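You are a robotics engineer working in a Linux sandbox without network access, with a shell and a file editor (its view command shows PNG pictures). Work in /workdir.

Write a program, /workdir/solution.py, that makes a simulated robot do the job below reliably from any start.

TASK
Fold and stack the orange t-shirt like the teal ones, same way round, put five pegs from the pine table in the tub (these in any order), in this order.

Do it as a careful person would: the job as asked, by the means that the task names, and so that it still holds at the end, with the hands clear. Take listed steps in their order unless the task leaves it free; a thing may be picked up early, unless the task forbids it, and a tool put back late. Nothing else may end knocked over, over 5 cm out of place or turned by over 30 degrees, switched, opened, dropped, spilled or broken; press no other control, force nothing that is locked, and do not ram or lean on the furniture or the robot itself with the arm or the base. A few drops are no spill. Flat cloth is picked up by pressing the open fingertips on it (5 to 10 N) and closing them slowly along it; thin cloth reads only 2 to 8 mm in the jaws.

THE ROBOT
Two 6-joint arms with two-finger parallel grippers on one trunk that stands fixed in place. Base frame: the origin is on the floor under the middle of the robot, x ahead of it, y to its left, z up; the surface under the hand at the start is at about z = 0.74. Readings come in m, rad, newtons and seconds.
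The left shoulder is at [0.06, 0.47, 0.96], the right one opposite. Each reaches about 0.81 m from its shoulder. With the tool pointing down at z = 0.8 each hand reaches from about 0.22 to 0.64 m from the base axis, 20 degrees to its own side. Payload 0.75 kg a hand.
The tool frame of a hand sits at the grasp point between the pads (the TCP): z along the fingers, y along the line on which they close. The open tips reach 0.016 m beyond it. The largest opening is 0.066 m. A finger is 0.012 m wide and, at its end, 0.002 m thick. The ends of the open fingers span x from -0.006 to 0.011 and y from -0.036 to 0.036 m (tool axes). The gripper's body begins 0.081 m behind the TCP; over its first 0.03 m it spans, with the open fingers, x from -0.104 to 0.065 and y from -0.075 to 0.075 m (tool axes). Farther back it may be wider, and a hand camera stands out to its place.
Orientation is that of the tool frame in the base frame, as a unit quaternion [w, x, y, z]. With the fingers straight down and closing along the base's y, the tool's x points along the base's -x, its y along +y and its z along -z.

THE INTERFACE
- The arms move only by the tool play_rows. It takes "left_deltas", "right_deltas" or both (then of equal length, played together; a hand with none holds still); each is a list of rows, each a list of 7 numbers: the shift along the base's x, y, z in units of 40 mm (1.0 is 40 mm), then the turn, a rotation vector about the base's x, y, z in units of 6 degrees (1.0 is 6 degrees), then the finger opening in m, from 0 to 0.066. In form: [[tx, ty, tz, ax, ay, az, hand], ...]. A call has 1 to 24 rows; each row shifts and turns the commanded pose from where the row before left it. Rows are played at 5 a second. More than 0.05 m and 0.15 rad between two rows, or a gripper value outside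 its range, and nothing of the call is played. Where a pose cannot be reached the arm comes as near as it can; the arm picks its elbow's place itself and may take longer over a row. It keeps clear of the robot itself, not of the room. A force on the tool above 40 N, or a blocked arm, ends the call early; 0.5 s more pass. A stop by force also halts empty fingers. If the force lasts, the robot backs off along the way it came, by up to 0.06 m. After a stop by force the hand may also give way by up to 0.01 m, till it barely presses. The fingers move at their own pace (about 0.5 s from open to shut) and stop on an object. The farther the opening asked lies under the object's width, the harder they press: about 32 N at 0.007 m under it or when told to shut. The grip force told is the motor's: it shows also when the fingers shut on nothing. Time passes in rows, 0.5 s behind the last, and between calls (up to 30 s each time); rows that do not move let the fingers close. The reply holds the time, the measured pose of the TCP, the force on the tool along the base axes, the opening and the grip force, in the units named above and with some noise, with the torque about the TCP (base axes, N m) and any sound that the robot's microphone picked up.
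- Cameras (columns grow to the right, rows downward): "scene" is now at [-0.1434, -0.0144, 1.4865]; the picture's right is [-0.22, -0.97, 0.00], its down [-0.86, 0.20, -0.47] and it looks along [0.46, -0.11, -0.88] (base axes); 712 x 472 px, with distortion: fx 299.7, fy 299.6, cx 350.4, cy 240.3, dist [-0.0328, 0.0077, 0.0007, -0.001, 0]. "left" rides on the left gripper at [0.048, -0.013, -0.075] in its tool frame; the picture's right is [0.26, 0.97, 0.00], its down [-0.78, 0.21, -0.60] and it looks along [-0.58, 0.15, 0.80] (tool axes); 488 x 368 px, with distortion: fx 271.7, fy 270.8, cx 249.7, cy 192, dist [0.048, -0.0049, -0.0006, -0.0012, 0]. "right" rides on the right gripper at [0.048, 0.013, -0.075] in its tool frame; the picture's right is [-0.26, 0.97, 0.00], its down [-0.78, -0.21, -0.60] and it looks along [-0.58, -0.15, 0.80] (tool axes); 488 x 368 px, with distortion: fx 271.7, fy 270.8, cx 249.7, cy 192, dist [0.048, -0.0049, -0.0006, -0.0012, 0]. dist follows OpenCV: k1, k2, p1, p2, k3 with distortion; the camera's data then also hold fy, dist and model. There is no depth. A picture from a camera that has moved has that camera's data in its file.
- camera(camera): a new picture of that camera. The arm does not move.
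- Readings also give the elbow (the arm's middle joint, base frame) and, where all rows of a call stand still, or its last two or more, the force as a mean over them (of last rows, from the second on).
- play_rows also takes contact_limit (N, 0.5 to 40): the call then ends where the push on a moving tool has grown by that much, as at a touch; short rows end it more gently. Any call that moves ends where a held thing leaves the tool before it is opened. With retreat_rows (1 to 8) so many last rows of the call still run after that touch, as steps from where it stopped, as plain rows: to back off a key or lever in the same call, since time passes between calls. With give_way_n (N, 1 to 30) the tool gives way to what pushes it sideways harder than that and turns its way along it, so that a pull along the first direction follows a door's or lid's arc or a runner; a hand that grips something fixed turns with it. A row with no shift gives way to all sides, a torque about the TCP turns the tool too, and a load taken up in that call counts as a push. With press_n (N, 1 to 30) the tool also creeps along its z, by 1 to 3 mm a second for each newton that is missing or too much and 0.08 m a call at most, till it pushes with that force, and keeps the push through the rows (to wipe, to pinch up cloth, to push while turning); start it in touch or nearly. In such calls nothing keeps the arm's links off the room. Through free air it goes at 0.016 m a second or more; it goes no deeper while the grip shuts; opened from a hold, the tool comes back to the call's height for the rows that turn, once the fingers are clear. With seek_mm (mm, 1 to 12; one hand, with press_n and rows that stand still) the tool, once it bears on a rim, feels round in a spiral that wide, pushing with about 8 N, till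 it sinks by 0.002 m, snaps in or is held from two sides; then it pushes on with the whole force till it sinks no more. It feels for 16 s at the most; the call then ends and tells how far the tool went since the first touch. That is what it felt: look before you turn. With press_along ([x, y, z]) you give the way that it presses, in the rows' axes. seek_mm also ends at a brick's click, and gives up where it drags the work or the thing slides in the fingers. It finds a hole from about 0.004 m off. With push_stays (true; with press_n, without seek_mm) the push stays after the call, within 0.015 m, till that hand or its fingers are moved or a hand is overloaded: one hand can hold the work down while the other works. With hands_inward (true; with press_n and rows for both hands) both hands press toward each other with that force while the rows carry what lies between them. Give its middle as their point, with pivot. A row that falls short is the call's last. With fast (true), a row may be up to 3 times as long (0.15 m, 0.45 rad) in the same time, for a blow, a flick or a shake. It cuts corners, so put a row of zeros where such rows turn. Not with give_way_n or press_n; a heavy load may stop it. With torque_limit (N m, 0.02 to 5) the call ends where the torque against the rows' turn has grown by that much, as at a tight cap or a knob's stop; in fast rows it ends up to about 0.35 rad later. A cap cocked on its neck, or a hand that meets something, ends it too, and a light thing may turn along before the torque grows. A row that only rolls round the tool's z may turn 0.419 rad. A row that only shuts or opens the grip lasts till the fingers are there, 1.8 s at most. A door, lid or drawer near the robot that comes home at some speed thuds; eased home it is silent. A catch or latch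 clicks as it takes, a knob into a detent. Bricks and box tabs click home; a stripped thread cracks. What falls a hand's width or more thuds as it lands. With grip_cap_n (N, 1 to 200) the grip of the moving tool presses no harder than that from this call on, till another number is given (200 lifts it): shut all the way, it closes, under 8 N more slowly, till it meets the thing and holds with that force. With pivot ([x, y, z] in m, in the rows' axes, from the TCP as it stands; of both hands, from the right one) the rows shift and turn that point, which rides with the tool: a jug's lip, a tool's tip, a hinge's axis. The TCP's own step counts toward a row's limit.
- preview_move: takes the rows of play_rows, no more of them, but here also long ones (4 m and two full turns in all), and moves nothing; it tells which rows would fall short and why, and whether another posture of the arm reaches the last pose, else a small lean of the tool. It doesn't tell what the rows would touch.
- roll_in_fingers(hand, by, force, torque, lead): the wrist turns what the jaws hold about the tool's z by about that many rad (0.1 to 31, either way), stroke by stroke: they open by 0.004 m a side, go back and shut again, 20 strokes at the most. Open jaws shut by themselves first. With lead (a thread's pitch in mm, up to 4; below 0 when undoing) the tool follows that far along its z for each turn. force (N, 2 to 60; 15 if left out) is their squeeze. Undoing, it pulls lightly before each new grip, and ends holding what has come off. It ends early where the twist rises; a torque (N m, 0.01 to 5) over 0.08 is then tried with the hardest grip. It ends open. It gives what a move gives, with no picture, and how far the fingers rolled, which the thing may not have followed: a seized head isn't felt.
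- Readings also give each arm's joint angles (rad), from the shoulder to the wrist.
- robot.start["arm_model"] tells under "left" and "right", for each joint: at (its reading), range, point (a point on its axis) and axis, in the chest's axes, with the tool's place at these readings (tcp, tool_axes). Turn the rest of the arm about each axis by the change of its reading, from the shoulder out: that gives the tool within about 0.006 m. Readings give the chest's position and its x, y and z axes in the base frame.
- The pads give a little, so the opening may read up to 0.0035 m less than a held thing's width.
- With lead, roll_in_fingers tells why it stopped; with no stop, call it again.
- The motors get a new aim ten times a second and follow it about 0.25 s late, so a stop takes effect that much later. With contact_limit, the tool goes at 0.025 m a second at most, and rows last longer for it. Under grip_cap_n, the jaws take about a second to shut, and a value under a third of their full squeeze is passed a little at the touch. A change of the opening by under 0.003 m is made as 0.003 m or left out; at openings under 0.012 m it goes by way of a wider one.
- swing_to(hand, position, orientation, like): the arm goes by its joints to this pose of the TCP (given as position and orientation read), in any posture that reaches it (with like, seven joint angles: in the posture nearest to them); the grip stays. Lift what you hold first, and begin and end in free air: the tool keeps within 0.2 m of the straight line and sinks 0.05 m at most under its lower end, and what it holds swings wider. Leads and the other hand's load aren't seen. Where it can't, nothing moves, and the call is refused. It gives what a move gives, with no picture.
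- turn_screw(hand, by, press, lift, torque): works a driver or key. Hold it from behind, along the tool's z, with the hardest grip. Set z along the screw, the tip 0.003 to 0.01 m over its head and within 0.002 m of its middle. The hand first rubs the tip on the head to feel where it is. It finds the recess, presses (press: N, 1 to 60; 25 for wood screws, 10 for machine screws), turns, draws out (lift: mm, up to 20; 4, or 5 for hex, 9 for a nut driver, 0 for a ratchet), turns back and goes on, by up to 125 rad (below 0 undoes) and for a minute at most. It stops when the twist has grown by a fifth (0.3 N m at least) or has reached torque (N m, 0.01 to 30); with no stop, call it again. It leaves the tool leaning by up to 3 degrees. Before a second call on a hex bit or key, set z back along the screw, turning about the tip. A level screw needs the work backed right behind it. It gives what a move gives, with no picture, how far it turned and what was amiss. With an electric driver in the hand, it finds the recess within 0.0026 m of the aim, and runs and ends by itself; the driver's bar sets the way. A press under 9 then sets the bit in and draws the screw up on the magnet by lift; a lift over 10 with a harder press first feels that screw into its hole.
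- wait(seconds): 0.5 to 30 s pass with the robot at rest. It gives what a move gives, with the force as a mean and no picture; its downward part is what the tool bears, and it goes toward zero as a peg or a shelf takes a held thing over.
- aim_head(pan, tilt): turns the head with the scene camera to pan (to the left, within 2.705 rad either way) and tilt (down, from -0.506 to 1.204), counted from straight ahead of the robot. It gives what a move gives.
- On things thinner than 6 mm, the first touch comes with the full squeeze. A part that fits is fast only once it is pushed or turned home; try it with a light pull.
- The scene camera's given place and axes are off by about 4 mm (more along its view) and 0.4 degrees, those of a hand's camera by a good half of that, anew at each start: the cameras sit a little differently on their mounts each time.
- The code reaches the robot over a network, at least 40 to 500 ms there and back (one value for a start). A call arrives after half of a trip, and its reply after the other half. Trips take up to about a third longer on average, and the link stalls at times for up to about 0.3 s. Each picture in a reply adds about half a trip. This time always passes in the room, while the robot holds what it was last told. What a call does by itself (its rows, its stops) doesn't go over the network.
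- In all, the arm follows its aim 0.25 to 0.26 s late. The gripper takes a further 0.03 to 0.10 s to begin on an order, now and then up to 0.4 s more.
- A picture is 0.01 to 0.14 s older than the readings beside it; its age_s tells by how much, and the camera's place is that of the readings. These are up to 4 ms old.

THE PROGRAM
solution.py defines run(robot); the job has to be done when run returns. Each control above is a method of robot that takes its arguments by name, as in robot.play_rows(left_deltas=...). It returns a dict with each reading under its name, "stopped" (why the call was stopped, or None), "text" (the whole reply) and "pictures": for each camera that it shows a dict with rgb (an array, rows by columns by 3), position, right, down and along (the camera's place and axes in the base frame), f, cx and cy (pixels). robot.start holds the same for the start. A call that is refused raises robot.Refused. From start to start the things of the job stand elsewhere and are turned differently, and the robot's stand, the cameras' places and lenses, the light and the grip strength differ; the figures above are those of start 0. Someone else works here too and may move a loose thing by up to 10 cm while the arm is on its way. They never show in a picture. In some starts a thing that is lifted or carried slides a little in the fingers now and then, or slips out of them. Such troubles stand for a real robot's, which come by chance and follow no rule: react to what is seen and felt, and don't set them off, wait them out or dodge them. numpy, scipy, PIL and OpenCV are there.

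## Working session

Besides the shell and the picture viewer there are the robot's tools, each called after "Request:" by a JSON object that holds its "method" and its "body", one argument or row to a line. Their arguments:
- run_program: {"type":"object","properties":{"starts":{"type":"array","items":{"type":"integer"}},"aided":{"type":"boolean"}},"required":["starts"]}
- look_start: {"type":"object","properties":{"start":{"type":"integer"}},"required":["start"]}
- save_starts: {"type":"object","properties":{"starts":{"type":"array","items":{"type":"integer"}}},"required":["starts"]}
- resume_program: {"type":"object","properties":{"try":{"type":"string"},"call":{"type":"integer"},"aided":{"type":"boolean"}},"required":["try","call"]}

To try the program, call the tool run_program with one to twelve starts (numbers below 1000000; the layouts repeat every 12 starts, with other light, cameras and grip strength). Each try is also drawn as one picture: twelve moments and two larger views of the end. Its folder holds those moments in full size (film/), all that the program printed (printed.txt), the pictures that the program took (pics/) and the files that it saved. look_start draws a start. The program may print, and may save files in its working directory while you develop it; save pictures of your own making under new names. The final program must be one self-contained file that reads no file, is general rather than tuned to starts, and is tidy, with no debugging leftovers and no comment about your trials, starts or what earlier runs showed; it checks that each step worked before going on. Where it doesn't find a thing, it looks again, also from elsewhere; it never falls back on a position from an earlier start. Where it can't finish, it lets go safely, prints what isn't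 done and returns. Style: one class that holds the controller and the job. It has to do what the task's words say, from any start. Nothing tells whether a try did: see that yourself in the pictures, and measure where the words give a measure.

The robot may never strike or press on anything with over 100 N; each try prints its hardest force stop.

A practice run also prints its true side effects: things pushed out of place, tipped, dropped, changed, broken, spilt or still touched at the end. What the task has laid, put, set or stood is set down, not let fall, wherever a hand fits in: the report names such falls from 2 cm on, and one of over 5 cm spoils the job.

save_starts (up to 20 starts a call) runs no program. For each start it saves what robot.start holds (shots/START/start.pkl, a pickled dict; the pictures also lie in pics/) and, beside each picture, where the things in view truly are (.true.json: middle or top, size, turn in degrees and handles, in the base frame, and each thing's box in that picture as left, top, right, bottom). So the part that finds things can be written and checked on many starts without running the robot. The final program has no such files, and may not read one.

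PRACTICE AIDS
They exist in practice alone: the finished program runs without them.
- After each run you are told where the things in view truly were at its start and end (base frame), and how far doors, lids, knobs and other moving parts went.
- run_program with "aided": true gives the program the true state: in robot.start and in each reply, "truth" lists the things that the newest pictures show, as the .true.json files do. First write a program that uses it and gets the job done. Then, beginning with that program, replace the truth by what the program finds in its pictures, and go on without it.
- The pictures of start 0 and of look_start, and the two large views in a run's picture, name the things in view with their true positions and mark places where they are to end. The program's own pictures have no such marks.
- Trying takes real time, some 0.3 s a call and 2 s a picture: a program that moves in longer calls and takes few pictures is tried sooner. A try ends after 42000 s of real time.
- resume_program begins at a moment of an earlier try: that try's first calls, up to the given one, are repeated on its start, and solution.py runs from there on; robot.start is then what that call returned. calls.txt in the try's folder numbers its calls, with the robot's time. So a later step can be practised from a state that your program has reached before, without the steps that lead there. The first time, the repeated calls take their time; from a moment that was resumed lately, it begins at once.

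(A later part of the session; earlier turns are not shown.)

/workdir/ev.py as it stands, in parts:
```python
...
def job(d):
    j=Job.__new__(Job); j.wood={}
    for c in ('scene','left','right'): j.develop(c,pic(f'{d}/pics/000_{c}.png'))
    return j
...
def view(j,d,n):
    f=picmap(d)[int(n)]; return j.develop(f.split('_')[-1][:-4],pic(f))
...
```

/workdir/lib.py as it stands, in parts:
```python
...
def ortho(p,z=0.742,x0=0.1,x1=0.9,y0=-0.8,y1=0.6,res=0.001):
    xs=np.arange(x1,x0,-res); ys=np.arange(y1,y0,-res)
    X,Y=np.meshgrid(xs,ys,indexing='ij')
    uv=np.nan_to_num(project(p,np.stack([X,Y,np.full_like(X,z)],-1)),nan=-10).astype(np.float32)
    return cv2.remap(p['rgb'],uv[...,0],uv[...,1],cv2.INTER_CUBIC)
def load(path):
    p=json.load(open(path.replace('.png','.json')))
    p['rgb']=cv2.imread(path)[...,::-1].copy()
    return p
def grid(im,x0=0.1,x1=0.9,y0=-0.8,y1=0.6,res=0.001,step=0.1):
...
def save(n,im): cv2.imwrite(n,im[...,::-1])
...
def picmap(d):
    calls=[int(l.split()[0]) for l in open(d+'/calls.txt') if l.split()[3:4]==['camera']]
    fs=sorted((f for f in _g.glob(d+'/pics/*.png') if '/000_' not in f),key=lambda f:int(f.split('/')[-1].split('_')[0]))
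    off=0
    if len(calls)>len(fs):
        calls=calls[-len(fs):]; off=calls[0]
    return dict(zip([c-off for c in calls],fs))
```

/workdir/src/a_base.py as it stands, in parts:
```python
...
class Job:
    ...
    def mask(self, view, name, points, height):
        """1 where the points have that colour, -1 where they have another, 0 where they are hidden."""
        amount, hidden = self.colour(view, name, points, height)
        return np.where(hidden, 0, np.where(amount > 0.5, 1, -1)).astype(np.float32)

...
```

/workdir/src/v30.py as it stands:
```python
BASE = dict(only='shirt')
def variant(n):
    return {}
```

```bash
cd /workdir && sed -n 820,1200p solution.py
```

```text
        """How far from where it is expected the right hand finds a crease, looking down on each end of it."""
        corner, offsets = CREASE - sizes[1] + 1j * (HALF_WIDTH + sizes[0]), []
        self.go('right', self.lifted('right', 0.12))
        for side in (-1, 1):
            point = place(frame, mirror(corner + 0.012, side))
            poses = [self.aim('right', point, heights[1] + rise, facing, OPEN) for rise in (0.08, 0.035)]
            self.go('right', *poses, step=0.045)
            outline = place(frame, half([corner - 0.05j, corner, corner + 0.06], side))
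            offsets.append(self.peek('right', name, outline, heights))
        return np.mean([offset or 0j for offset in offsets])

    def grip_crease(self, frame, sizes, facing, base, attempt):
        """Pinches the middle of the crease and lifts it. Gives how far along `facing` from it the hand is, or None."""
        heights = (base + 0.008, base + 0.025)
        middle = CREASE - sizes[1] + 1j * (self.sight_crease('orange', frame, sizes, facing, heights) / frame[1]).imag
        point = place(frame, middle + 0.01 + 0.004 * attempt)
        grip = dict(point=point, height=base + 0.004, facing=facing, width=0.05, anchor=0j, heights=heights,
                    lean=self.lean_for('right', point, (-0.015, 0.08)),
                    outline=place(frame, middle + np.array([-0.06j, 0.06j])))
        if not self.pinch({'right': grip}, 10 + attempt):
            return None
        aside = dot(flat(self.measured('right')[0]) - point, facing)
        if self.go('right', self.lifted('right', base + 0.025), step=0.02) and self.holds_cloth('right'):
            return aside
        self.let_go('right')
        return None

    def tow(self, points, headings, start, end):
        """Draws the held crease along a stretch of its way. Gives how far it got.

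        At first the fingers lean back and keep the crease level, so that its ends come over with its
        middle. At the pile the hand goes high, so that little of the shirt's weight drags on it.
        """
        last = len(points) - 1
        marks = np.r_[0, 4, 10, FLIPPED, FLIPPED + 8, last - np.r_[48, 36, 25, 13, 5, 3, 1, 0]]
        heights = 0.06, 0.085, 0.11, 0.11, 0.098, 0.098, 0.11, 0.11, 0.145, 0.145, 0.125, 0.09, 0.065

        def pose(k):
            point, height = points[k] + flat(np.clip(self.lag('right'), -0.01, 0.01)), np.interp(k, marks, heights)
            along = np.interp(k, [FLIPPED + 3, FLIPPED + 20], [headings[0], unit(point - SHOULDER['right'])])
            back = -headings[k] * np.interp(k, [0, 10, FLIPPED + 8], [0, 0.7, 0])
            lean = self.lean_for('right', point, (height,), back, unit(along))
            return self.aim('right', point, height, 1j * headings[k], 0, lean)

        for _ in range(3):
            ahead = [pose(k) for k in range(start + 1, end + 1) if (end - k) % 3 == 0 or k > last - 6]
            if self.go('right', *ahead, step=0.047):
                return end
            start += np.argmin(np.abs(points[start:end] - flat(self.command['right'][0])))
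            if not self.holds_cloth('right'):
                break
        return start

    def trailing(self, view, hitch, heading):
        """By what angle the collar end trails to the right of its heading, seen from the hand."""
        angles, radii = np.linspace(-1.1, 1.1, 111), np.arange(0.08, 0.25, 0.003)[:, None]
        cloth = self.mask(view, 'orange', hitch - heading * radii * np.exp(1j * angles), 0.01) > 0
        length = np.median((cloth * radii).max(axis=0)[np.abs(angles) < 0.45])
        band = (cloth & (np.abs(radii - length + 0.0225) < 0.0125)).sum(axis=0)
        return band @ angles / band.sum() + 0.2 if band.sum() > 200 else None

    def haul(self, way, pile, offset, done):
        """Tows the shirt on from where it is, steering by the camera. Gives the way, the pile and how far it got."""
        (points, headings), swerve, marks = way, np.zeros(len(way[0])), np.arange(len(way[0]))
        last = marks[-1]
        for until, gain in ((FLIPPED, 0), (last - 48, 0), (last - 33, 1), (last - 24, 1.5), (last, 0)):
            if until <= done:
                continue
            done = self.tow(points + 1j * headings * swerve, headings, done, until)
            if done == last or done < until or not self.holds_cloth('right'):
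                break
            view = self.photo('scene')
            now = until == last - 48 and self.find_pile(view, pile)
            if now and abs(place(now[0], MIDDLE) - place(pile, MIDDLE)) > 0.02:
                share = np.clip((marks - done) / 15, 0, 1)
                points = points + share * (place(now[0], local(pile, points)) - points)
                headings, pile = headings * (now[0][1] / pile[1]) ** share, now[0]
            angle = gain and self.trailing(view, flat(self.measured('right')[0]) - offset / 2, headings[done])
            if angle:
                against = np.clip(gain * (TRAIL * angle - swerve[done]), -0.05, 0.05)
                swerve = np.interp(marks, [done, done + 6, last - 16, last - 6], [swerve[done], against, against, 0])
        return (points, headings), pile, done

    def sight_pile(self):
        """The pile's frame, and within it the frame at which the top view shows the pile."""
        for _ in range(3):
            pile, sizes = self.locate('the teal pile', 'right', self.find_pile)[1]
            seen = self.find_pile(self.top_view(pile), pile)
            if seen and abs(place(seen[0], MIDDLE) - place(pile, MIDDLE)) < 0.06:
                return pile, sizes, (local(pile, seen[0][0]), seen[0][1] / pile[1])
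        raise RuntimeError('the hand could not see the teal pile')

    def stack(self, frame):
        """Draws the folded shirt by its crease over itself, so that the collar comes up, and onto the pile.

        Gives the pile's frame for the scene camera, in the top view and for the fingers.
        """
        done, base, sought = 0, 0.0, (self.find_packet, frame)
        pile, pile_sizes, bias = self.sight_pile()
        offset = self.sight_crease('teal', pile, pile_sizes, -1j * pile[1], (0.008, 0.034))
        for attempt in range(4):
            _, (frame, sizes) = self.locate('the folded shirt', 'right', *sought)
            heading = -frame[1] if done else frame[1]
            aside = self.grip_crease(frame, sizes, 1j * heading, base, attempt)
            if aside is None:
                continue
            if not done:
                end = place(pile, CREASE - sizes[1] - pile_sizes[1] + 0.007 - 1j * aside) + offset
                way = self.route(flat(self.command['right'][0]), heading, pile, end)
                self.go('right', self.shifted('right', up=0.035))
            way, pile, done = self.haul(way, pile, offset, done)
            kept = self.holds_cloth('right')
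            self.let_go('right', opening=0.035)
            if kept and done == len(way[0]) - 1:
                return pile, (place(pile, bias[0]), pile[1] * bias[1]), (pile[0] + offset, pile[1])
            done = np.argmin(np.abs(way[0] - flat(self.command['right'][0])))
            if done <= 20:
                done = 0
            else:
                base = PILE_TOP * (done > len(way[0]) - 100 * LENGTH)
                sought = (self.find_dropped, way[0][done], base)
        raise RuntimeError('the folded shirt could not be brought onto the pile')

    # ------------------------------------------------------------------ squaring the stack

    def top_view(self, pile):
        """The right hand's picture of the pile, always from one pose, so that the arm's errors stay the same."""
        self.park('right')
        return self.watch('right', place(pile, MIDDLE), PILE_TOP, 0.38, pile[1])

    def collar_offset(self, view, pile):
        """How far the dark arc of the collar's seam lies from its place on the pile."""
        points, shifts = self.grid(0.41 + 0j, 0.08, 0.14, 0.001), self.grid(0j, 0.025, 0.06, 0.002).reshape(-1, 1)
        red, _, light = self.sample(view, place(pile, points), PILE_TOP + 0.008)
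        coarse, fine = (cv2.GaussianBlur(np.log(light + 0.02), (0, 0), blur) for blur in (4, 1.5))
        dark = np.clip(coarse - fine, -0.03, 0.03) * cv2.erode((red > 0.25).astype(np.uint8), np.ones((9, 9)))
        arc = 0.022 - 0.058 * np.exp(1j * np.linspace(-1.3, 1.3, 60))
        arcs = (0.42 + shifts + arc * np.exp(1j * shifts.imag / 0.17) - points[0, 0]).astype(np.complex64) / 0.001
        scores = cv2.remap(cv2.GaussianBlur(dark, (0, 0), 2), arcs.imag, arcs.real, cv2.INTER_LINEAR).mean(axis=1)
        if scores.max() < 0.007:
            raise RuntimeError('the collar does not show on top of the pile')
        return shifts[scores.argmax(), 0] + 0.003j

    def overhangs(self, view, name, pile, height):
        """For each way out from the pile's middle: how far that colour stands over its edge, and where on the edge."""
        points, found = self.grid(0j, 0.2, 0.18, 0.002), {}
        mask = (self.mask(view, name, place(pile, points + MIDDLE), height) > 0).astype(np.uint8)
        count, labels = cv2.connectedComponents(cv2.morphologyEx(mask, cv2.MORPH_OPEN, np.ones((3, 3))))
        cloth = max((points[labels == k] for k in range(1, count)), key=len, default=np.zeros(1))
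        for out, edge in ((1, LENGTH / 2), (-1, LENGTH / 2), (1j, HALF_WIDTH), (-1j, HALF_WIDTH)):
            beyond = cloth / out - edge
            along = np.median(beyond[beyond.real > beyond.real.max() - 0.005].imag)
            found[out] = beyond.real.max(), MIDDLE + out * (edge + 1j * np.clip(along, -0.08, 0.08))
        return found

    def middle_line(self, view, pile, at, otherwise):
        """How far to the left of the pile's middle the shirt's lies at that place along it, if both sides show."""
        along, gaps = at + np.linspace(-0.025, 0.025, 11), []
        for out in (1j, -1j):
            found = self.edges(view, 'orange', place(pile, along + out * HALF_WIDTH), np.full(11, out * pile[1]),
                               PILE_TOP + 0.014, 0.045)
            gaps.append(found[np.isfinite(found)])
        return (np.median(gaps[0]) - np.median(gaps[1])) / 2 if min(map(len, gaps)) >= 3 else otherwise

    def stroke(self, pile, waist, chest):
        """Draws and turns the shirt back over the pile by the errors of its two ends, pressing on the worse one."""
        at, error = (0.365, chest) if abs(chest) + 0.003 > abs(waist) else (0.285, waist)
        start = at + 1j * error.imag - 0.03 * unit(error)
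        start += np.clip(start.real, 0.275, 0.378) - start.real
        goal = start - unit(error) * min(abs(error) + 0.005, 0.035)
        self.slide('right', place(pile, start), place(pile, goal), -1j * pile[1], 0.05, PILE_TOP + 0.003, 6,
                   np.clip(12 * (waist - chest).imag, -0.3, 0.3))

    def flatten(self, pile):
        """Presses the folds of the stacked shirt down with the open fingertips. Gives the height that they felt."""
        felt = []
        for point in place(pile, np.array([0.375 - 0.055j, 0.266 - 0.064j, 0.266, 0.266 + 0.064j, 0.375 + 0.055j])):
            self.go('right', self.lifted('right', 0.11),
                    *[self.aim('right', point, height, -1j * pile[1], 0.045) for height in (0.11, 0.075)])
            self.press({'right': (point, PILE_TOP + 0.004)}, 4)
            felt.append(self.measured('right')[0][2] - TABLE)
        return np.median(felt)

    def pat(self, pile, out, excess, edge, height):
        """Pushes cloth that stands over a side of the pile back with the sides of the open fingers."""
        def pose(point, level):
            return self.aim('right', place(pile, point - 0.009j), level, -1j * pile[1], 0.04)

        start = edge + out * (excess + 0.025)
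        self.go('right', pose(start, 0.14), pose(start, height - 0.008))
        lag = self.lag('right')
        self.go('right', pose(edge - 0.002 * out + flat(lag) / pile[1], height + lag[2]), step=0.01)
        self.go('right', pose(start, height + lag[2] + 0.025), pose(start, 0.14), step=0.025)

    def square_up(self, pile, pile_seen, pile_felt):
        """Strokes the shirt to the middle of the pile, presses it flat and pats its sides in."""
        strokes, pats, top = 0, 0, None
        while True:
            view = self.top_view(pile)
            showing = self.overhangs(view, 'teal', pile_seen, PILE_TOP - 0.008)
            pushed = sum(out * (excess + 0.005) for out, (excess, _) in showing.items() if excess > 0.008)
            pile_seen, pile_felt = [(place(frame, pushed), frame[1]) for frame in (pile_seen, pile_felt)]
            collar = self.collar_offset(view, pile_seen).imag
            over = self.overhangs(view, 'orange', pile_seen, PILE_TOP + 0.014)
            ahead, behind, left, right = (excess for excess, _ in over.values())
            waist = complex((ahead - behind) / 2, self.middle_line(view, pile_seen, 0.265, 0))
            chest = complex(waist.real, 0.3 * collar + 0.6 * self.middle_line(view, pile_seen, 0.39, collar))
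            if strokes < 3 and max(abs(waist), abs(chest)) > (0.009 if top is None else 0.014):
                self.stroke(pile_felt, waist, chest)
                strokes += 1
            elif top is None:
                top = self.flatten(pile_felt)
            elif pats < 3 and (max(left, right) > 0.0165 or left + right > 0.019):
                out, pats = 1j if left > right else -1j, pats + 1
                self.pat(pile_felt, out, *over[out], top - 0.001 - 0.002 * pats)
            elif max(ahead, behind, left, right, abs(ahead + behind), abs(left + right)) > 0.025:
                raise RuntimeError('the shirt does not lie square on the pile')
            else:
                return

    def shirt(self):
        self.fold_side(-1, set())
        self.fold_side(1, {-1})
        self.square_up(*self.stack(self.fold_hem()))

    # ------------------------------------------------------------------ the pegs

    def find_pegs(self, view, tub, centre=0.52 + 0.1j, half_x=0.36, half_y=0.75, pitch=0.002):
        """The frames of the pegs outside the tub that the picture shows around a place, the nearest first."""
        points = self.grid(centre, half_x, half_y, pitch)
        mask = (self.mask(view, 'blue', points, PEG_HEIGHT * 0.6) > 0).astype(np.uint8)
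        mask = cv2.morphologyEx(mask, cv2.MORPH_CLOSE, np.ones((int(0.006 / pitch),) * 2))
        count, labels = cv2.connectedComponents(mask)
        pegs = []
        for blob in (points[labels == k] for k in range(1, count)):
            at = local(tub, blob.mean())
            if not 0.0004 < len(blob) * pitch ** 2 < 0.007 or max(abs(at.real), abs(at.imag)) < 0.065:
                continue
            direction = np.sqrt(unit(((blob - blob.mean()) ** 2).sum()))
            low, high = np.percentile(local((blob.mean(), direction), blob).real, [1, 99])
            if high - low > 0.4 * PEG_LENGTH:
                pegs.append((blob.mean() + direction * (low + high) / 2, direction))
        return sorted(pegs, key=lambda peg: abs(peg[0] - centre))

    def find_tub(self, view):
        points = self.grid(0.5 + 0.2j, 0.36, 0.5, 0.005)
        mask = self.mask(view, 'white', points, TUB_HEIGHT / 2)
        mask[self.mask(view, 'blue', points, TUB_HEIGHT / 2) > 0] = 0.5
        frame, _ = self.search(mask, points, 1.15 * TUB, np.radians(np.arange(0, 90, 10)), 6)
        frame, _, match = self.fit(view, 'white', frame, TUB, (0.0, TUB_HEIGHT))
        return frame if match > 0.55 else None

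    def holds_peg(self):
        return self.command['left'][2] == 0 and 0.005 < self.opening('left') < 0.03

    def take_peg(self, peg, tub):
        """Picks up the peg at or near this frame with the left hand and lifts it. False if it didn't."""
        def over(height, opening):
            facing = peg[1] * np.sign(dot(peg[1], peg[0] - SHOULDER['left']))
            clear_of_trunk = np.interp(peg[0].real, [0.2, 0.25], [-0.35, 0]) + 0j
            lean = self.lean_for('left', peg[0], (-0.015, 0.06), clear_of_trunk)
            return xyz(peg[0], height), tool(facing, lean), opening

        self.go('left', self.lifted('left', 0.12), over(0.12, OPEN), step=0.045)
        grip = None
        for _ in range(6):
            if grip:
                self.go('left', withdrawn(grip, 0.05), withdrawn(grip, 0.026))
            else:
                self.go('left', self.lifted('left', 0.05), over(0.075, OPEN), over(0.05, OPEN))
            seen = self.find_pegs(self.photo('left'), tub, peg[0], 0.15, 0.15, 0.001)
            if not seen:
                return False
            moved = local(peg, seen[0][0])
            if grip and abs(moved.imag) < 0.012 and abs(moved.real) < 0.022:
                break
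            peg = seen[0]
            tilt, outward = abs(over(0, 0)[1].apply([0, 1, 0])[2]), unit(peg[0] - SHOULDER['left'])
            opening = 0.05 - 0.02 * tilt
            grip = over(0.003 + tilt * opening / 2, opening) if abs(moved) < 0.022 and not grip else None
            if grip and tilt > 0.4:
                self.slide('left', peg[0] + 0.028 * outward, SHOULDER['left'] + 0.62 * outward, outward, 0.03, 0.004, 0)
                return False
        else:
            return False
        self.press({'left': (peg[0], grip[0][2] - TABLE)}, 5)
        self.go('left', *[self.shifted('left', up=0.003 - tilt * (opening - width) / 4, opening=width)
                          for width in (opening, 0.032, 0.022, 0.014, 0, 0)])
        gripped = self.holds_peg()
        self.go('left', self.shifted('left', opening=0 if gripped else opening))
        self.go('left', self.shifted('left', up=0.03), self.lifted('left', 0.09))
        return gripped and self.holds_peg()

    def set_peg(self, centre, outward, facing, count, spare):
        """Lowers the peg into its place in the tub till it touches or the fingers are at the rim, and lets go."""
        slot, height = ((0.028, 0.014), (0.006, 0.014), (-0.012, 0.02), (0.022, 0.028), (0.0, 0.028))[count]
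        slot = np.clip(0.73 - abs(centre - SHOULDER['left']), -0.025, slot)
        point = centre + outward * slot
        lean = self.lean_for('left', point, (0.0, 0.09), 0.25 * outward * (slot > 0.01))
        rotation, tilt = tool(facing, lean), dot(lean, outward)
        room = TUB_SIDE / 2 + slot - 0.012 * np.cos(tilt)
        height = np.clip(TUB_HEIGHT - room / np.tan(tilt + FINGER_WEDGE) + 0.012 * np.sin(tilt) + spare, height, 0.05)
        if not self.go('left', *[(xyz(point + 0.003 * outward, h), rotation, 0) for h in (0.102, 0.075)]):
            return False
        for _ in range(5):
            push, above = self.state['left_contact_force'][2], self.measured('left')[0][2] - TABLE - height
            drop = max(above - 0.013, min(above, 0.013))
            if (above < 0.003 or not self.go('left', self.shifted('left', up=-drop), step=0.02)
                    or self.state['left_contact_force'][2] > max(push, 4) + 3):
                break
        self.go('left', self.shifted('left', opening=self.opening('left') + 0.008))
        self.go('left', self.shifted('left', 0.008 * unit(point - SHOULDER['left']), 0.085), step=0.025)
        return True

    def store_peg(self, tub, count, spare):
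        """Sets the held peg into the tub beside or on those that are there. False if it didn't."""
        for attempt in range(3):
            outward = tub[1] * 1j ** round(np.angle((tub[0] - SHOULDER['left']) / tub[1]) / (np.pi / 2))
            facing = max(1j * outward, -1j * outward, key=lambda way: dot(way, tub[0] - SHOULDER['left']))
            lookout = tub[0] + 0.055 * facing - 0.02 * outward
            self.go('left', self.aim('left', lookout, 0.105, facing, 0, 0.25 * outward), step=0.045)
            if not self.holds_peg():
                return False
            walls = border(place((tub[0], facing), TUB[:4]), 0.005)
            offset, seen = self.offset(self.photo('left'), 'white', *walls, (0.0, TUB_HEIGHT), 0.035)
            ahead = (dot(seen, facing) > 0.7).sum()
            sure = min(ahead, len(seen) - ahead) >= 3
            if (sure or attempt) and self.set_peg(tub[0] + offset * sure, outward, facing, count, spare):
                return True
            self.go('left', self.lifted('left', 0.1), self.aim('left', 0.3 + 0.5j, 0.1, 1, 0), step=0.045)
            tub = self.find_tub(self.photo('scene')) or tub
        raise RuntimeError('a peg could not be set into the tub')

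    def pegs(self):
        """Moves pegs into the tub till five are in; one that turns up beside it again doesn't count."""
        count, left, home = 0, None, None
        for _ in range(14):
            view, tub = self.locate('the tub', 'left', self.find_tub)
            loose, home = self.find_pegs(view, tub), home or tub[0]
            spare = 0.004 + np.clip(abs(tub[0] - home) - 0.003, 0, 0.02)
            if left is not None and len(loose) > left:
                count -= any(abs(peg[0] - tub[0]) < 0.15 for peg in loose)
            if count == 5:
                return
            loose = loose or self.locate('one more peg', 'left', self.find_pegs, tub)[1]
            nearest = min(loose, key=lambda peg: abs(peg[0] - SHOULDER['left']))
            stored = self.take_peg(nearest, tub) and self.store_peg(tub, count, spare)
            count, left = count + stored, len(loose) - 1 if stored else None
        raise RuntimeError(f'only {count} pegs are in the tub')

    # ------------------------------------------------------------------ the job

    def stand_clear(self):
        """Lowers whatever the hands still hold, lets go of it and takes them away."""
        for hand in HANDS:
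            if self.command[hand][2] == 0:
                drop = self.command[hand][0][2] - TABLE - 0.015
                self.go(hand, self.shifted(hand, up=-drop), step=0.01, contact_limit=10)
                self.let_go(hand)
        self.park(*HANDS)

    def run(self):
        clear = ('taking the hands clear', self.stand_clear)
        for name, step in (('folding and stacking the shirt', self.shirt), clear,
                           ('putting five pegs in the tub', self.pegs), clear):
            try:
                step()
            except (RuntimeError, self.robot.Refused) as trouble:
                print(f'Not done: {name}; {trouble}.')


def run(robot):
    Job(robot).run()
```

```bash
cd /workdir && for d in runs/061_*; do echo $d $(wc -l < $d/calls.txt) $(grep swing_to $d/calls.txt | tr '\n' ';'); done; cat se.py; cat ev.py | head -60; ls runs/061_start700013/pics | grep png | tr '\n' ' '
```

```text
runs/061_start700008 232
runs/061_start700009 235
runs/061_start700010 244 126 209.3 s swing_to;243 370.6 s swing_to;
runs/061_start700011 236
runs/061_start700012 218
runs/061_start700013 227 206 339.1 s swing_to;
runs/061_start700014 222 120 236.7 s swing_to;
runs/061_start700015 226
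runs/061_start700016 223
runs/061_start700017 220
runs/061_start700018 238
runs/061_start700019 226
# se.py prefix : scene camera's last view of the pile, for each try -> /tmp/a.png
from ev import *
ims=[]
for p in sys.argv[1:]:
  for d in sorted(glob.glob(f'runs/{p}_*'),key=lambda s:int(s.split('start')[1])):
    j=job(d); j.note=lambda *a:0; m=picmap(d); S=[n for n in m if 'scene' in m[n]]
    f=j.find_pile(view(j,d,S[0]))
    if not f: continue
    v=view(j,d,S[-1]); c=project(v,xyz(place(f[0],MIDDLE),0.03)).astype(int)
    im=np.pad(v['rgb'],((80,80),(80,80),(0,0)))[c[1]+80-50:c[1]+80+50,c[0]+80-56:c[0]+80+56].astype(np.float32)
    im=cv2.resize(np.clip(im*200/np.percentile(im[...,0],90),0,255).astype(np.uint8),None,fx=2.25,fy=2.25,interpolation=cv2.INTER_CUBIC)
    cv2.putText(im,d.split('start')[1],(3,14),0,0.5,(0,0,255),2); ims.append(im)
ims+=[np.zeros_like(ims[0])]*(-len(ims)%6); save('/tmp/a.png',np.vstack([np.hstack(ims[i:i+6]) for i in range(0,len(ims),6)]))
import re,glob,pickle,os,sys
from lib import *
src=''.join(open(a).read() for a in sorted(glob.glob('/workdir/src/[a-d]_*.py'))); exec(src)
def job(d):
    j=Job.__new__(Job); j.wood={}
    for c in ('scene','left','right'): j.develop(c,pic(f'{d}/pics/000_{c}.png'))
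    return j
def pic(f):
    p=load(f); return {k:(np.array(v) if isinstance(v,list) else v) for k,v in p.items()}
def view(j,d,n):
    f=picmap(d)[int(n)]; return j.develop(f.split('_')[-1][:-4],pic(f))
F=r'\(([-\d.]+),([-\d.]+)\)@([-\d.]+)'
def fr(m): return (complex(float(m[0]),float(m[1])),np.exp(1j*np.radians(float(m[2]))))
def cz(z, k=3): return f'({z.real:.{k}f},{z.imag:.{k}f})'
def cf(f): return f'{cz(f[0])}@{np.degrees(np.angle(f[1])):.1f}'
def mm(a): return ' '.join('  --' if np.isnan(x) else f'{x*1e3:4.0f}' for x in np.atleast_1d(a))
000_left.png 000_right.png 000_scene.png 003_scene.png 005_right.png 022_scene.png 023_scene.png 026_right.png 041_scene.png 042_scene.png 051_scene.png 054_left.png 055_right.png 066_scene.png 074_scene.png 076_right.png 080_right.png 082_right.png 085_scene.png 088_right.png 091_right.png 093_right.png 104_scene.png 106_scene.png 108_scene.png 110_scene.png 117_right.png 125_right.png 141_right.png 143_scene.png 146_left.png 148_left.png 155_left.png 163_scene.png 166_left.png 168_left.png 170_left.png 172_left.png 179_left.png 187_scene.png 190_left.png 192_left.png 201_left.png 208_scene.png 211_left.png 213_left.png 220_left.png 227_scene.png 230_left.png 239_scene.png 242_left.png 244_left.png 252_left.png 260_scene.png 
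```

View /workdir/runs/061_start700013/film.png

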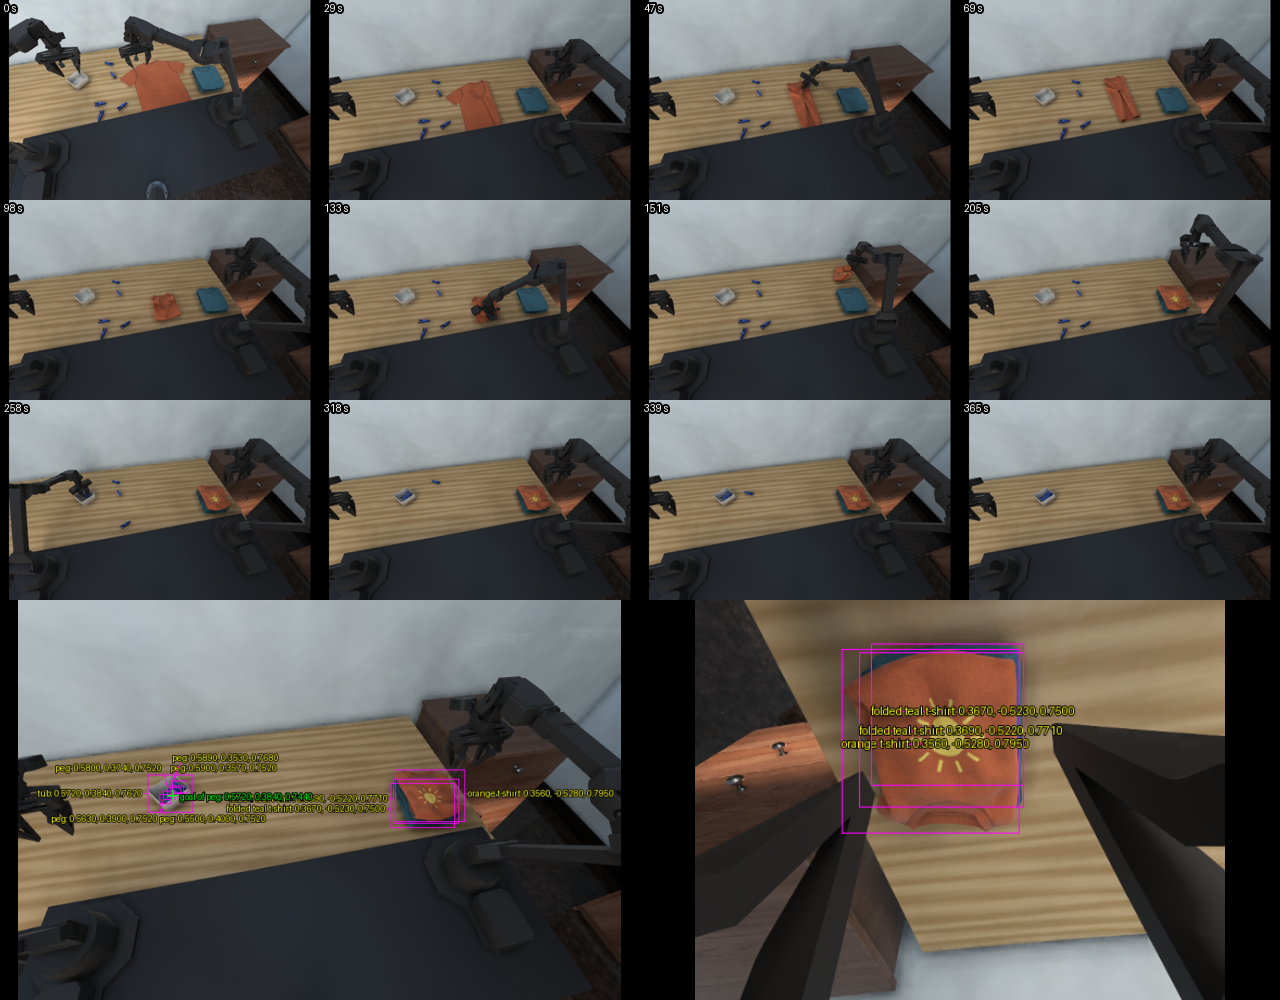

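View /tmp/s.png

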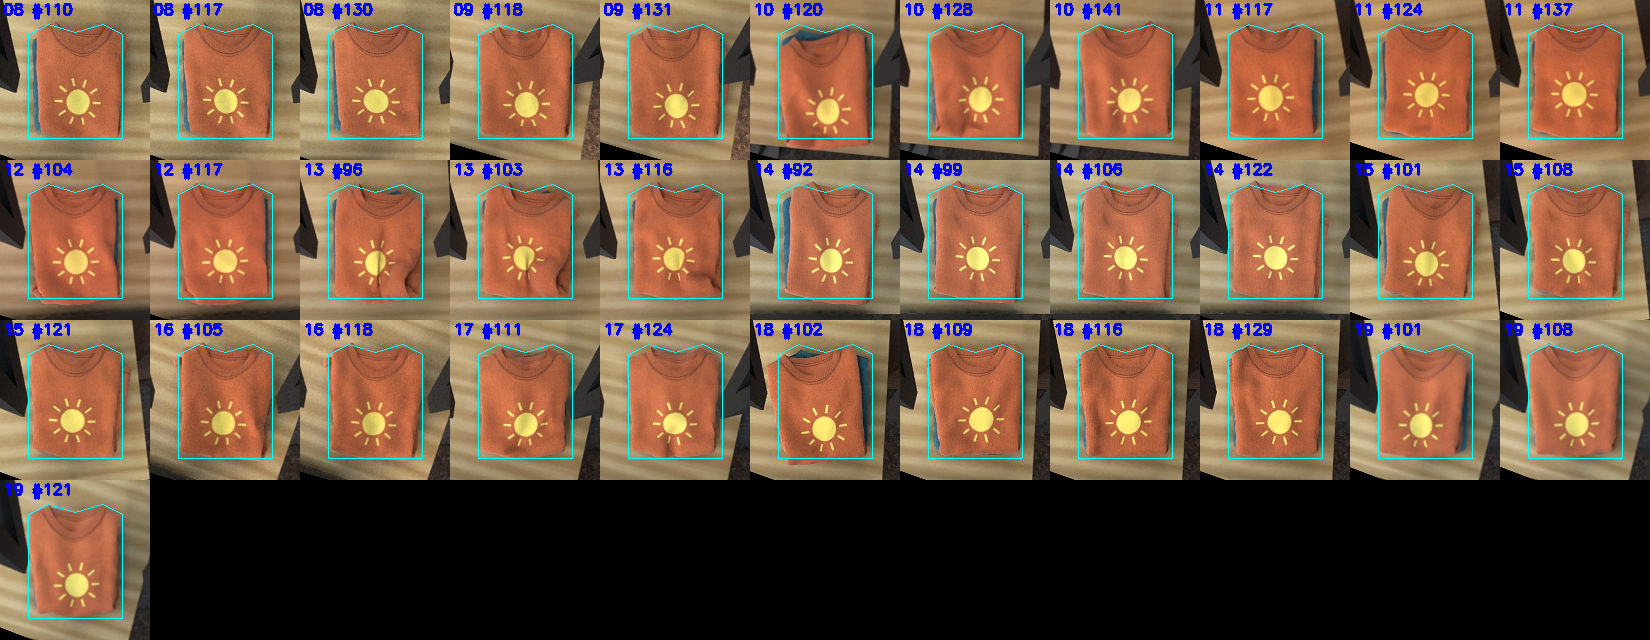

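```bash
cd /workdir && sed -n 196,227p runs/061_start700013/calls.txt | tr '\n' ';'; echo; echo; sed -n 118,130p runs/061_start700010/calls.txt | tr '\n' ';'; echo; sed -n 222,244p runs/061_start700010/calls.txt | tr '\n' ';'; echo; sed -n 104,124p runs/061_start700014/calls.txt | tr '\n' ';'; ls runs/061_start700010/pics | grep png | tail -8; python3 - <<'E'
import cv2,numpy as np
fs=['runs/061_start700013/pics/230_left.png','runs/061_start700013/pics/242_left.png','runs/061_start700013/pics/244_left.png']
cv2.imwrite('/tmp/x.png',np.hstack([cv2.imread(f) for f in fs]))
E
for n in 230 242 244; do python3 -c "
import json;d=json.load(open('runs/061_start700013/pics/${n}_left.json'));print(d['position'],d['along'])"; done
```

```text
196 318.3 s camera;197 322.3 s play_rows;198 323.8 s play_rows;199 324.0 s camera;200 327.9 s play_rows;201 329.5 s play_rows;202 330.5 s play_rows;203 333.3 s play_rows;204 334.4 s play_rows;205 338.2 s play_rows;206 339.1 s swing_to;207 339.4 s camera;208 342.9 s play_rows;209 344.4 s play_rows;210 344.6 s camera;211 345.9 s play_rows;212 346.1 s camera;213 347.2 s play_rows;214 348.3 s play_rows;215 349.2 s play_rows;216 351.2 s play_rows;217 352.2 s play_rows;218 353.5 s play_rows;219 355.5 s play_rows;220 355.7 s camera;221 357.3 s play_rows;222 358.3 s play_rows;223 359.2 s play_rows;224 360.4 s play_rows;225 362.1 s play_rows;226 364.9 s play_rows;227 365.1 s camera;

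118 194.8 s play_rows;119 196.4 s play_rows;120 196.6 s camera;121 200.6 s play_rows;122 202.0 s play_rows;123 203.3 s play_rows;124 204.9 s play_rows;125 208.4 s play_rows;126 209.3 s swing_to;127 211.0 s play_rows;128 211.1 s camera;129 214.9 s play_rows;130 216.0 s play_rows;
222 338.5 s play_rows;223 342.2 s play_rows;224 342.4 s camera;225 346.3 s play_rows;226 347.8 s play_rows;227 347.9 s camera;228 349.3 s play_rows;229 349.4 s camera;230 351.0 s play_rows;231 351.8 s play_rows;232 354.4 s play_rows;233 355.2 s play_rows;234 356.6 s play_rows;235 359.8 s play_rows;236 360.0 s camera;237 361.3 s play_rows;238 362.4 s play_rows;239 363.3 s play_rows;240 364.4 s play_rows;241 366.0 s play_rows;242 369.7 s play_rows;243 370.6 s swing_to;244 370.8 s camera;
104 205.4 s play_rows;105 207.3 s play_rows;106 207.7 s camera;107 211.9 s play_rows;108 213.4 s play_rows;109 216.0 s play_rows;110 217.7 s play_rows;111 219.8 s play_rows;112 221.4 s play_rows;113 222.5 s play_rows;114 223.6 s play_rows;115 225.6 s play_rows;116 227.4 s play_rows;117 229.8 s play_rows;118 231.6 s play_rows;119 235.5 s play_rows;120 236.7 s swing_to;121 238.6 s play_rows;122 239.1 s camera;123 241.3 s play_rows;124 241.8 s camera;235_left.png
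237_left.png
245_left.png
253_scene.png
256_left.png
258_left.png
265_left.png
274_scene.png
[0.6214, 0.1448, 0.8421] [0.6503, 0.3581, -0.6699]
[0.5642, 0.177, 0.8613] [0.1737, 0.5698, -0.8033]
[0.5578, 0.1666, 0.8399] [0.2041, 0.5572, -0.8048]
```

View /tmp/x.png

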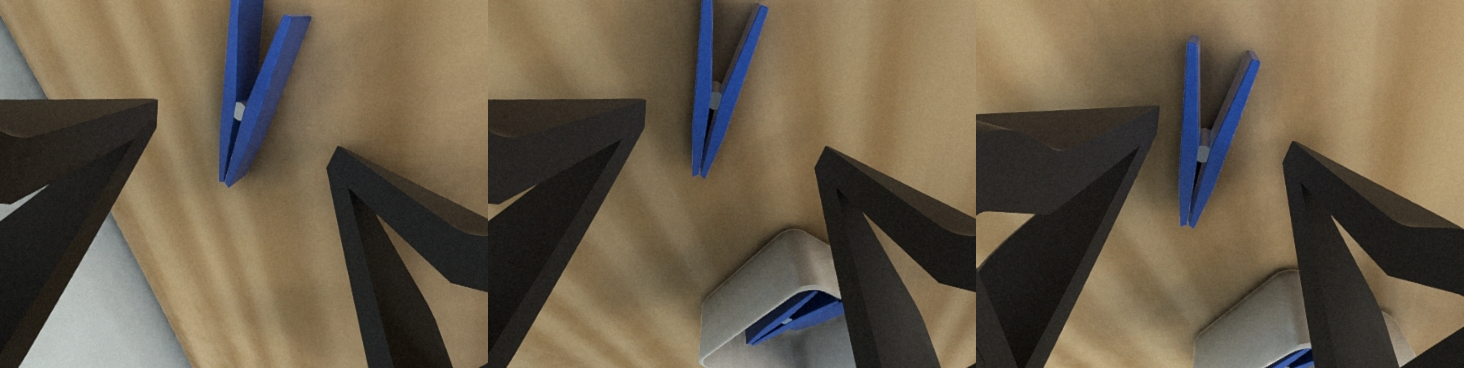

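```bash
cd /workdir && cat lib.py | head -70; cat > seq.py <<'E'
# seq.py dir : ortho views of all scene pictures of the shirt stage -> /tmp/q.png
from ev import *
rows=[]
for d in sys.argv[1:]:
    j=job(d); j.note=lambda *a:0; m=picmap(d); R=max(n for n in m if 'right' in m[n]); ims=[]
    for n in [n for n in m if 'scene' in m[n] and 0<n<R]:
        v=view(j,d,n); G=j.grid(0.5-0.2j,0.36,0.6,0.005); z=G[j.mask(v,'orange',G,0.01)>0]; c=complex(np.median(z.real),np.median(z.imag))
        im=ortho(v,0.75,c.real-.25,c.real+.25,c.imag-.17,c.imag+.17,0.0021).astype(np.float32); im=np.clip(im*200/np.percentile(im[...,0],90),0,255).astype(np.uint8)
        im=cv2.resize(im,(162,238)); cv2.putText(im,f'{d[-2:]} #{n}',(3,14),0,0.5,(0,0,255),2); ims.append(im)
    ims=ims[-10:]; rows.append(np.hstack(ims+[np.zeros_like(ims[0])]*(10-len(ims))))
save('/tmp/q.png',np.vstack(rows))
E
python3 seq.py runs/061_start700013 runs/061_start700016 runs/061_start700015 runs/061_start700011
```

```text
import numpy as np, cv2, pickle, json
def project(p, P):
    P=np.asarray(P,float); d=P-np.asarray(p['position'])
    x=d@np.asarray(p['right']); y=d@np.asarray(p['down']); z=d@np.asarray(p['along'])
    z=np.where(z>1e-3,z,np.nan)
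    x=x/z;y=y/z
    k1,k2,p1,p2,k3=p['dist']; r=x*x+y*y
    s=1+k1*r+k2*r*r+k3*r**3
    u=x*s+2*p1*x*y+p2*(r+2*x*x); v=y*s+p1*(r+2*y*y)+2*p2*x*y
    return np.stack([p['f']*u+p['cx'],p['fy']*v+p['cy']],-1)
def ortho(p,z=0.742,x0=0.1,x1=0.9,y0=-0.8,y1=0.6,res=0.001):
    xs=np.arange(x1,x0,-res); ys=np.arange(y1,y0,-res)
    X,Y=np.meshgrid(xs,ys,indexing='ij')
    uv=np.nan_to_num(project(p,np.stack([X,Y,np.full_like(X,z)],-1)),nan=-10).astype(np.float32)
    return cv2.remap(p['rgb'],uv[...,0],uv[...,1],cv2.INTER_CUBIC)
def load(path):
    p=json.load(open(path.replace('.png','.json')))
    p['rgb']=cv2.imread(path)[...,::-1].copy()
    return p
def grid(im,x0=0.1,x1=0.9,y0=-0.8,y1=0.6,res=0.001,step=0.1):
    im=im.copy()
    for x in np.arange(np.ceil(x0/step)*step,x1,step):
        r=int(round((x1-x)/res)); cv2.line(im,(0,r),(12,r),(255,255,0),1); cv2.putText(im,f'{x:.2f}',(14,r+4),0,0.4,(255,255,0),1)
        for y in np.arange(np.ceil(y0/step)*step,y1,step):
            c=int(round((y1-y)/res)); cv2.drawMarker(im,(c,r),(255,255,255),cv2.MARKER_CROSS,5,1)
    for y in np.arange(np.ceil(y0/step)*step,y1,step):
        c=int(round((y1-y)/res)); cv2.putText(im,f'{y:.2f}',(c-15,12),0,0.4,(255,255,0),1)
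    return im
def save(n,im): cv2.imwrite(n,im[...,::-1])
def ortho_frame(p,o,u,z=0.742,u0=-0.05,u1=0.5,v0=-0.3,v1=0.3,res=0.001):
    u=np.asarray(u,float); v=np.array([-u[1],u[0]])
    U,V=np.meshgrid(np.arange(u1,u0,-res),np.arange(v1,v0,-res),indexing='ij')
    P=np.stack([o[0]+U*u[0]+V*v[0],o[1]+U*u[1]+V*v[1],np.full_like(U,z)],-1)
    uv=np.nan_to_num(project(p,P),nan=-10).astype(np.float32)
    return cv2.remap(p['rgb'],uv[...,0],uv[...,1],cv2.INTER_CUBIC)
def truth(i,name):
    for c in ('scene','right','left'):
        for t in json.load(open(f'shots/{i}/pics/000_{c}.true.json'))['things']:
            if t['name']==name: return t
import glob as _g
def picmap(d):
    calls=[int(l.split()[0]) for l in open(d+'/calls.txt') if l.split()[3:4]==['camera']]
    fs=sorted((f for f in _g.glob(d+'/pics/*.png') if '/000_' not in f),key=lambda f:int(f.split('/')[-1].split('_')[0]))
    off=0
    if len(calls)>len(fs):
        calls=calls[-len(fs):]; off=calls[0]
    return dict(zip([c-off for c in calls],fs))
```

View /tmp/q.png

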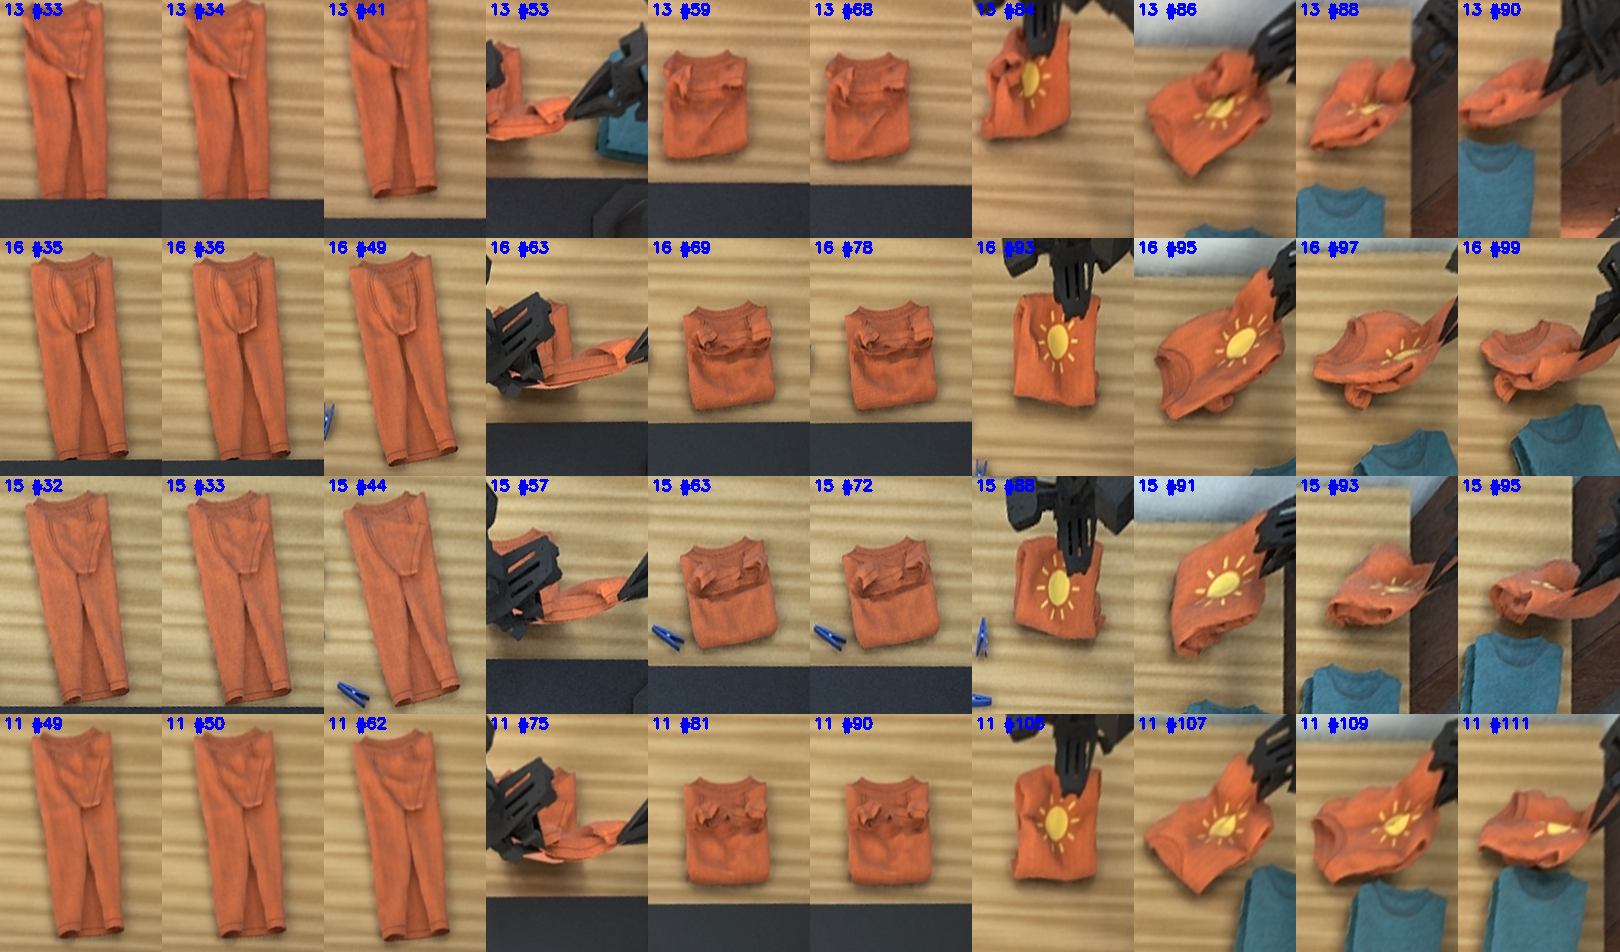

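```bash
cd /workdir && cat mk.py; echo ------; cat v30.py; echo ------; cat mkfinal.py; echo -----; cat ed.py; ls; ls dev | tr '\n' ' '; grep -n "self.V\|self.note" src/*.py | cut -c1-200
```

```text
import sys,glob,pickle,os
c='dev/starts.pkl'
S=pickle.load(open(c,'rb')) if os.path.exists(c) else {}
for f in glob.glob('shots/*/start.pkl'):
    n=int(f.split('/')[1])
    if n not in S.values(): S[tuple(pickle.load(open(f,'rb'))['right_position'])]=n
pickle.dump(S,open(c,'wb'))
parts=sorted(glob.glob('src/[a-d]_*.py'))+['src/z_dev.py','src/'+sys.argv[1]]
open('solution.py','w').write(''.join(open(a).read() for a in parts)+f'\nSTART={S!r}\n')
compile(open('solution.py').read(),'s','exec')
------
------
import glob
s=''.join(open(a).read() for a in sorted(glob.glob('src/[a-d]_*.py')))
s=''.join(l for l in s.splitlines(True) if 'self.note(' not in l).rstrip()+'\n\n\ndef run(robot):\n    Job(robot).run()\n'
compile(s,'s','exec'); open('solution.py','w').write(s)
for i,l in enumerate(s.split('\n'),1):
    if len(l)>120: print(i,len(l),l)
print(s.count('\n'),'lines')
-----
def edit(path, *pairs):
    s=open(path).read()
    for a,b in zip(pairs[::2],pairs[1::2]):
        if isinstance(a,tuple):
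            assert s.count(a[0])==1,(s.count(a[0]),a[0]); i=s.index(a[0]); k=s.index(a[1],i+1) if a[1] else len(s); s=s[:i]+b+s[k:]
        else:
            assert s.count(a)==1,(s.count(a),a); s=s.replace(a,b)
    open(path,'w').write(s)
al.py
carry.py
colstat.py
dev
dry.py
ed.py
ends.py
ev.py
flip.py
fq.py
gap.py
grips.py
hc.py
hem.py
hv.py
laid.py
land.py
lay.py
lg.py
lib.py
mk.py
mkfinal.py
mont.py
neck.py
pats.py
pics
post.sh
pv.py
q.py
rep.py
rep.sh
rs.sh
runs
rv.py
se.py
seq.py
shots
side.py
sk.py
sn.py
snaps.py
solution.py
sq.py
src
st.py
start0
t1.py
t10.py
t2.py
t3.py
t4.py
t5.py
t6.py
t7.py
t8.py
t9.py
tub.py
tw.py
tws.sh
a_base_v15.py b2.py b3.py b4.py b_shirt_H.py b_shirt_S.py b_shirt_v15.py base.py c_pegs_v15.py e1.py e2.py e3.py e4.py e5.py e6.py e7.py starts.pkl v16 v17 v19 v21 v23 v24 v25 v26 v30 v31 src/b_shirt.py:75:        self.note(f'find {cover:.2f} {match:.2f}')
src/b_shirt.py:116:            self.note('goal', frame, goal)
src/b_shirt.py:144:        self.note(f'stray {side} u={edge[2].real:.2f} {outside[k - 3:k + 4].mean():.3f}')
src/b_shirt.py:199:            self.note('side', frame)
src/b_shirt.py:228:        self.note(f'corner {side} {nearest - corner:.3f}')
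src/b_shirt.py:288:        self.note('top', (frame[0] + drawn, frame[1]), drift / frame[1], seen / frame[1])
src/b_shirt.py:307:            self.note('strip', frame)
src/b_shirt.py:398:        self.note(f'trailing {np.degrees(band @ angles / max(1, band.sum())):.1f} length {length:.3f} n {band.sum()}')
src/b_shirt.py:412:            self.note('carry')
src/b_shirt.py:421:                self.note(f'steer {against:.3f}')
src/b_shirt.py:444:            self.note('regrip' if attempt else 'packet', frame, pile)
src/b_shirt.py:451:                self.note(f'aside {aside:.3f} end {local(pile, end):.3f}')
src/b_shirt.py:485:        self.note(f'collar {shifts[scores.argmax(), 0]:.3f} {scores.max():.4f}')
src/b_shirt.py:498:        self.note(f'over {name} ' + ' '.join(f'{s[0]*1e3:.0f}' for s in found.values()))
src/b_shirt.py:516:        self.note(f'stroke {waist * 1e3:.0f} {chest * 1e3:.0f}')
src/b_shirt.py:549:            self.note('pat', pile, pile_seen)
src/b_shirt.py:555:            self.note(f'ends {waist * 1e3:.0f} {chest * 1e3:.0f}')
src/c_pegs.py:27:        self.note(f'scene tub {frame[0]:.3f} {match:.2f}')
src/c_pegs.py:49:            self.note(f'peg {bool(grip)} {len(seen)} {seen and np.round(local(peg, seen[0][0]) * 1000)}')
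src/c_pegs.py:105:            self.note(f'tub {np.round(offset * 1000)} {ahead} {len(seen) - ahead}')cat: v30.py: No such file or directory
```

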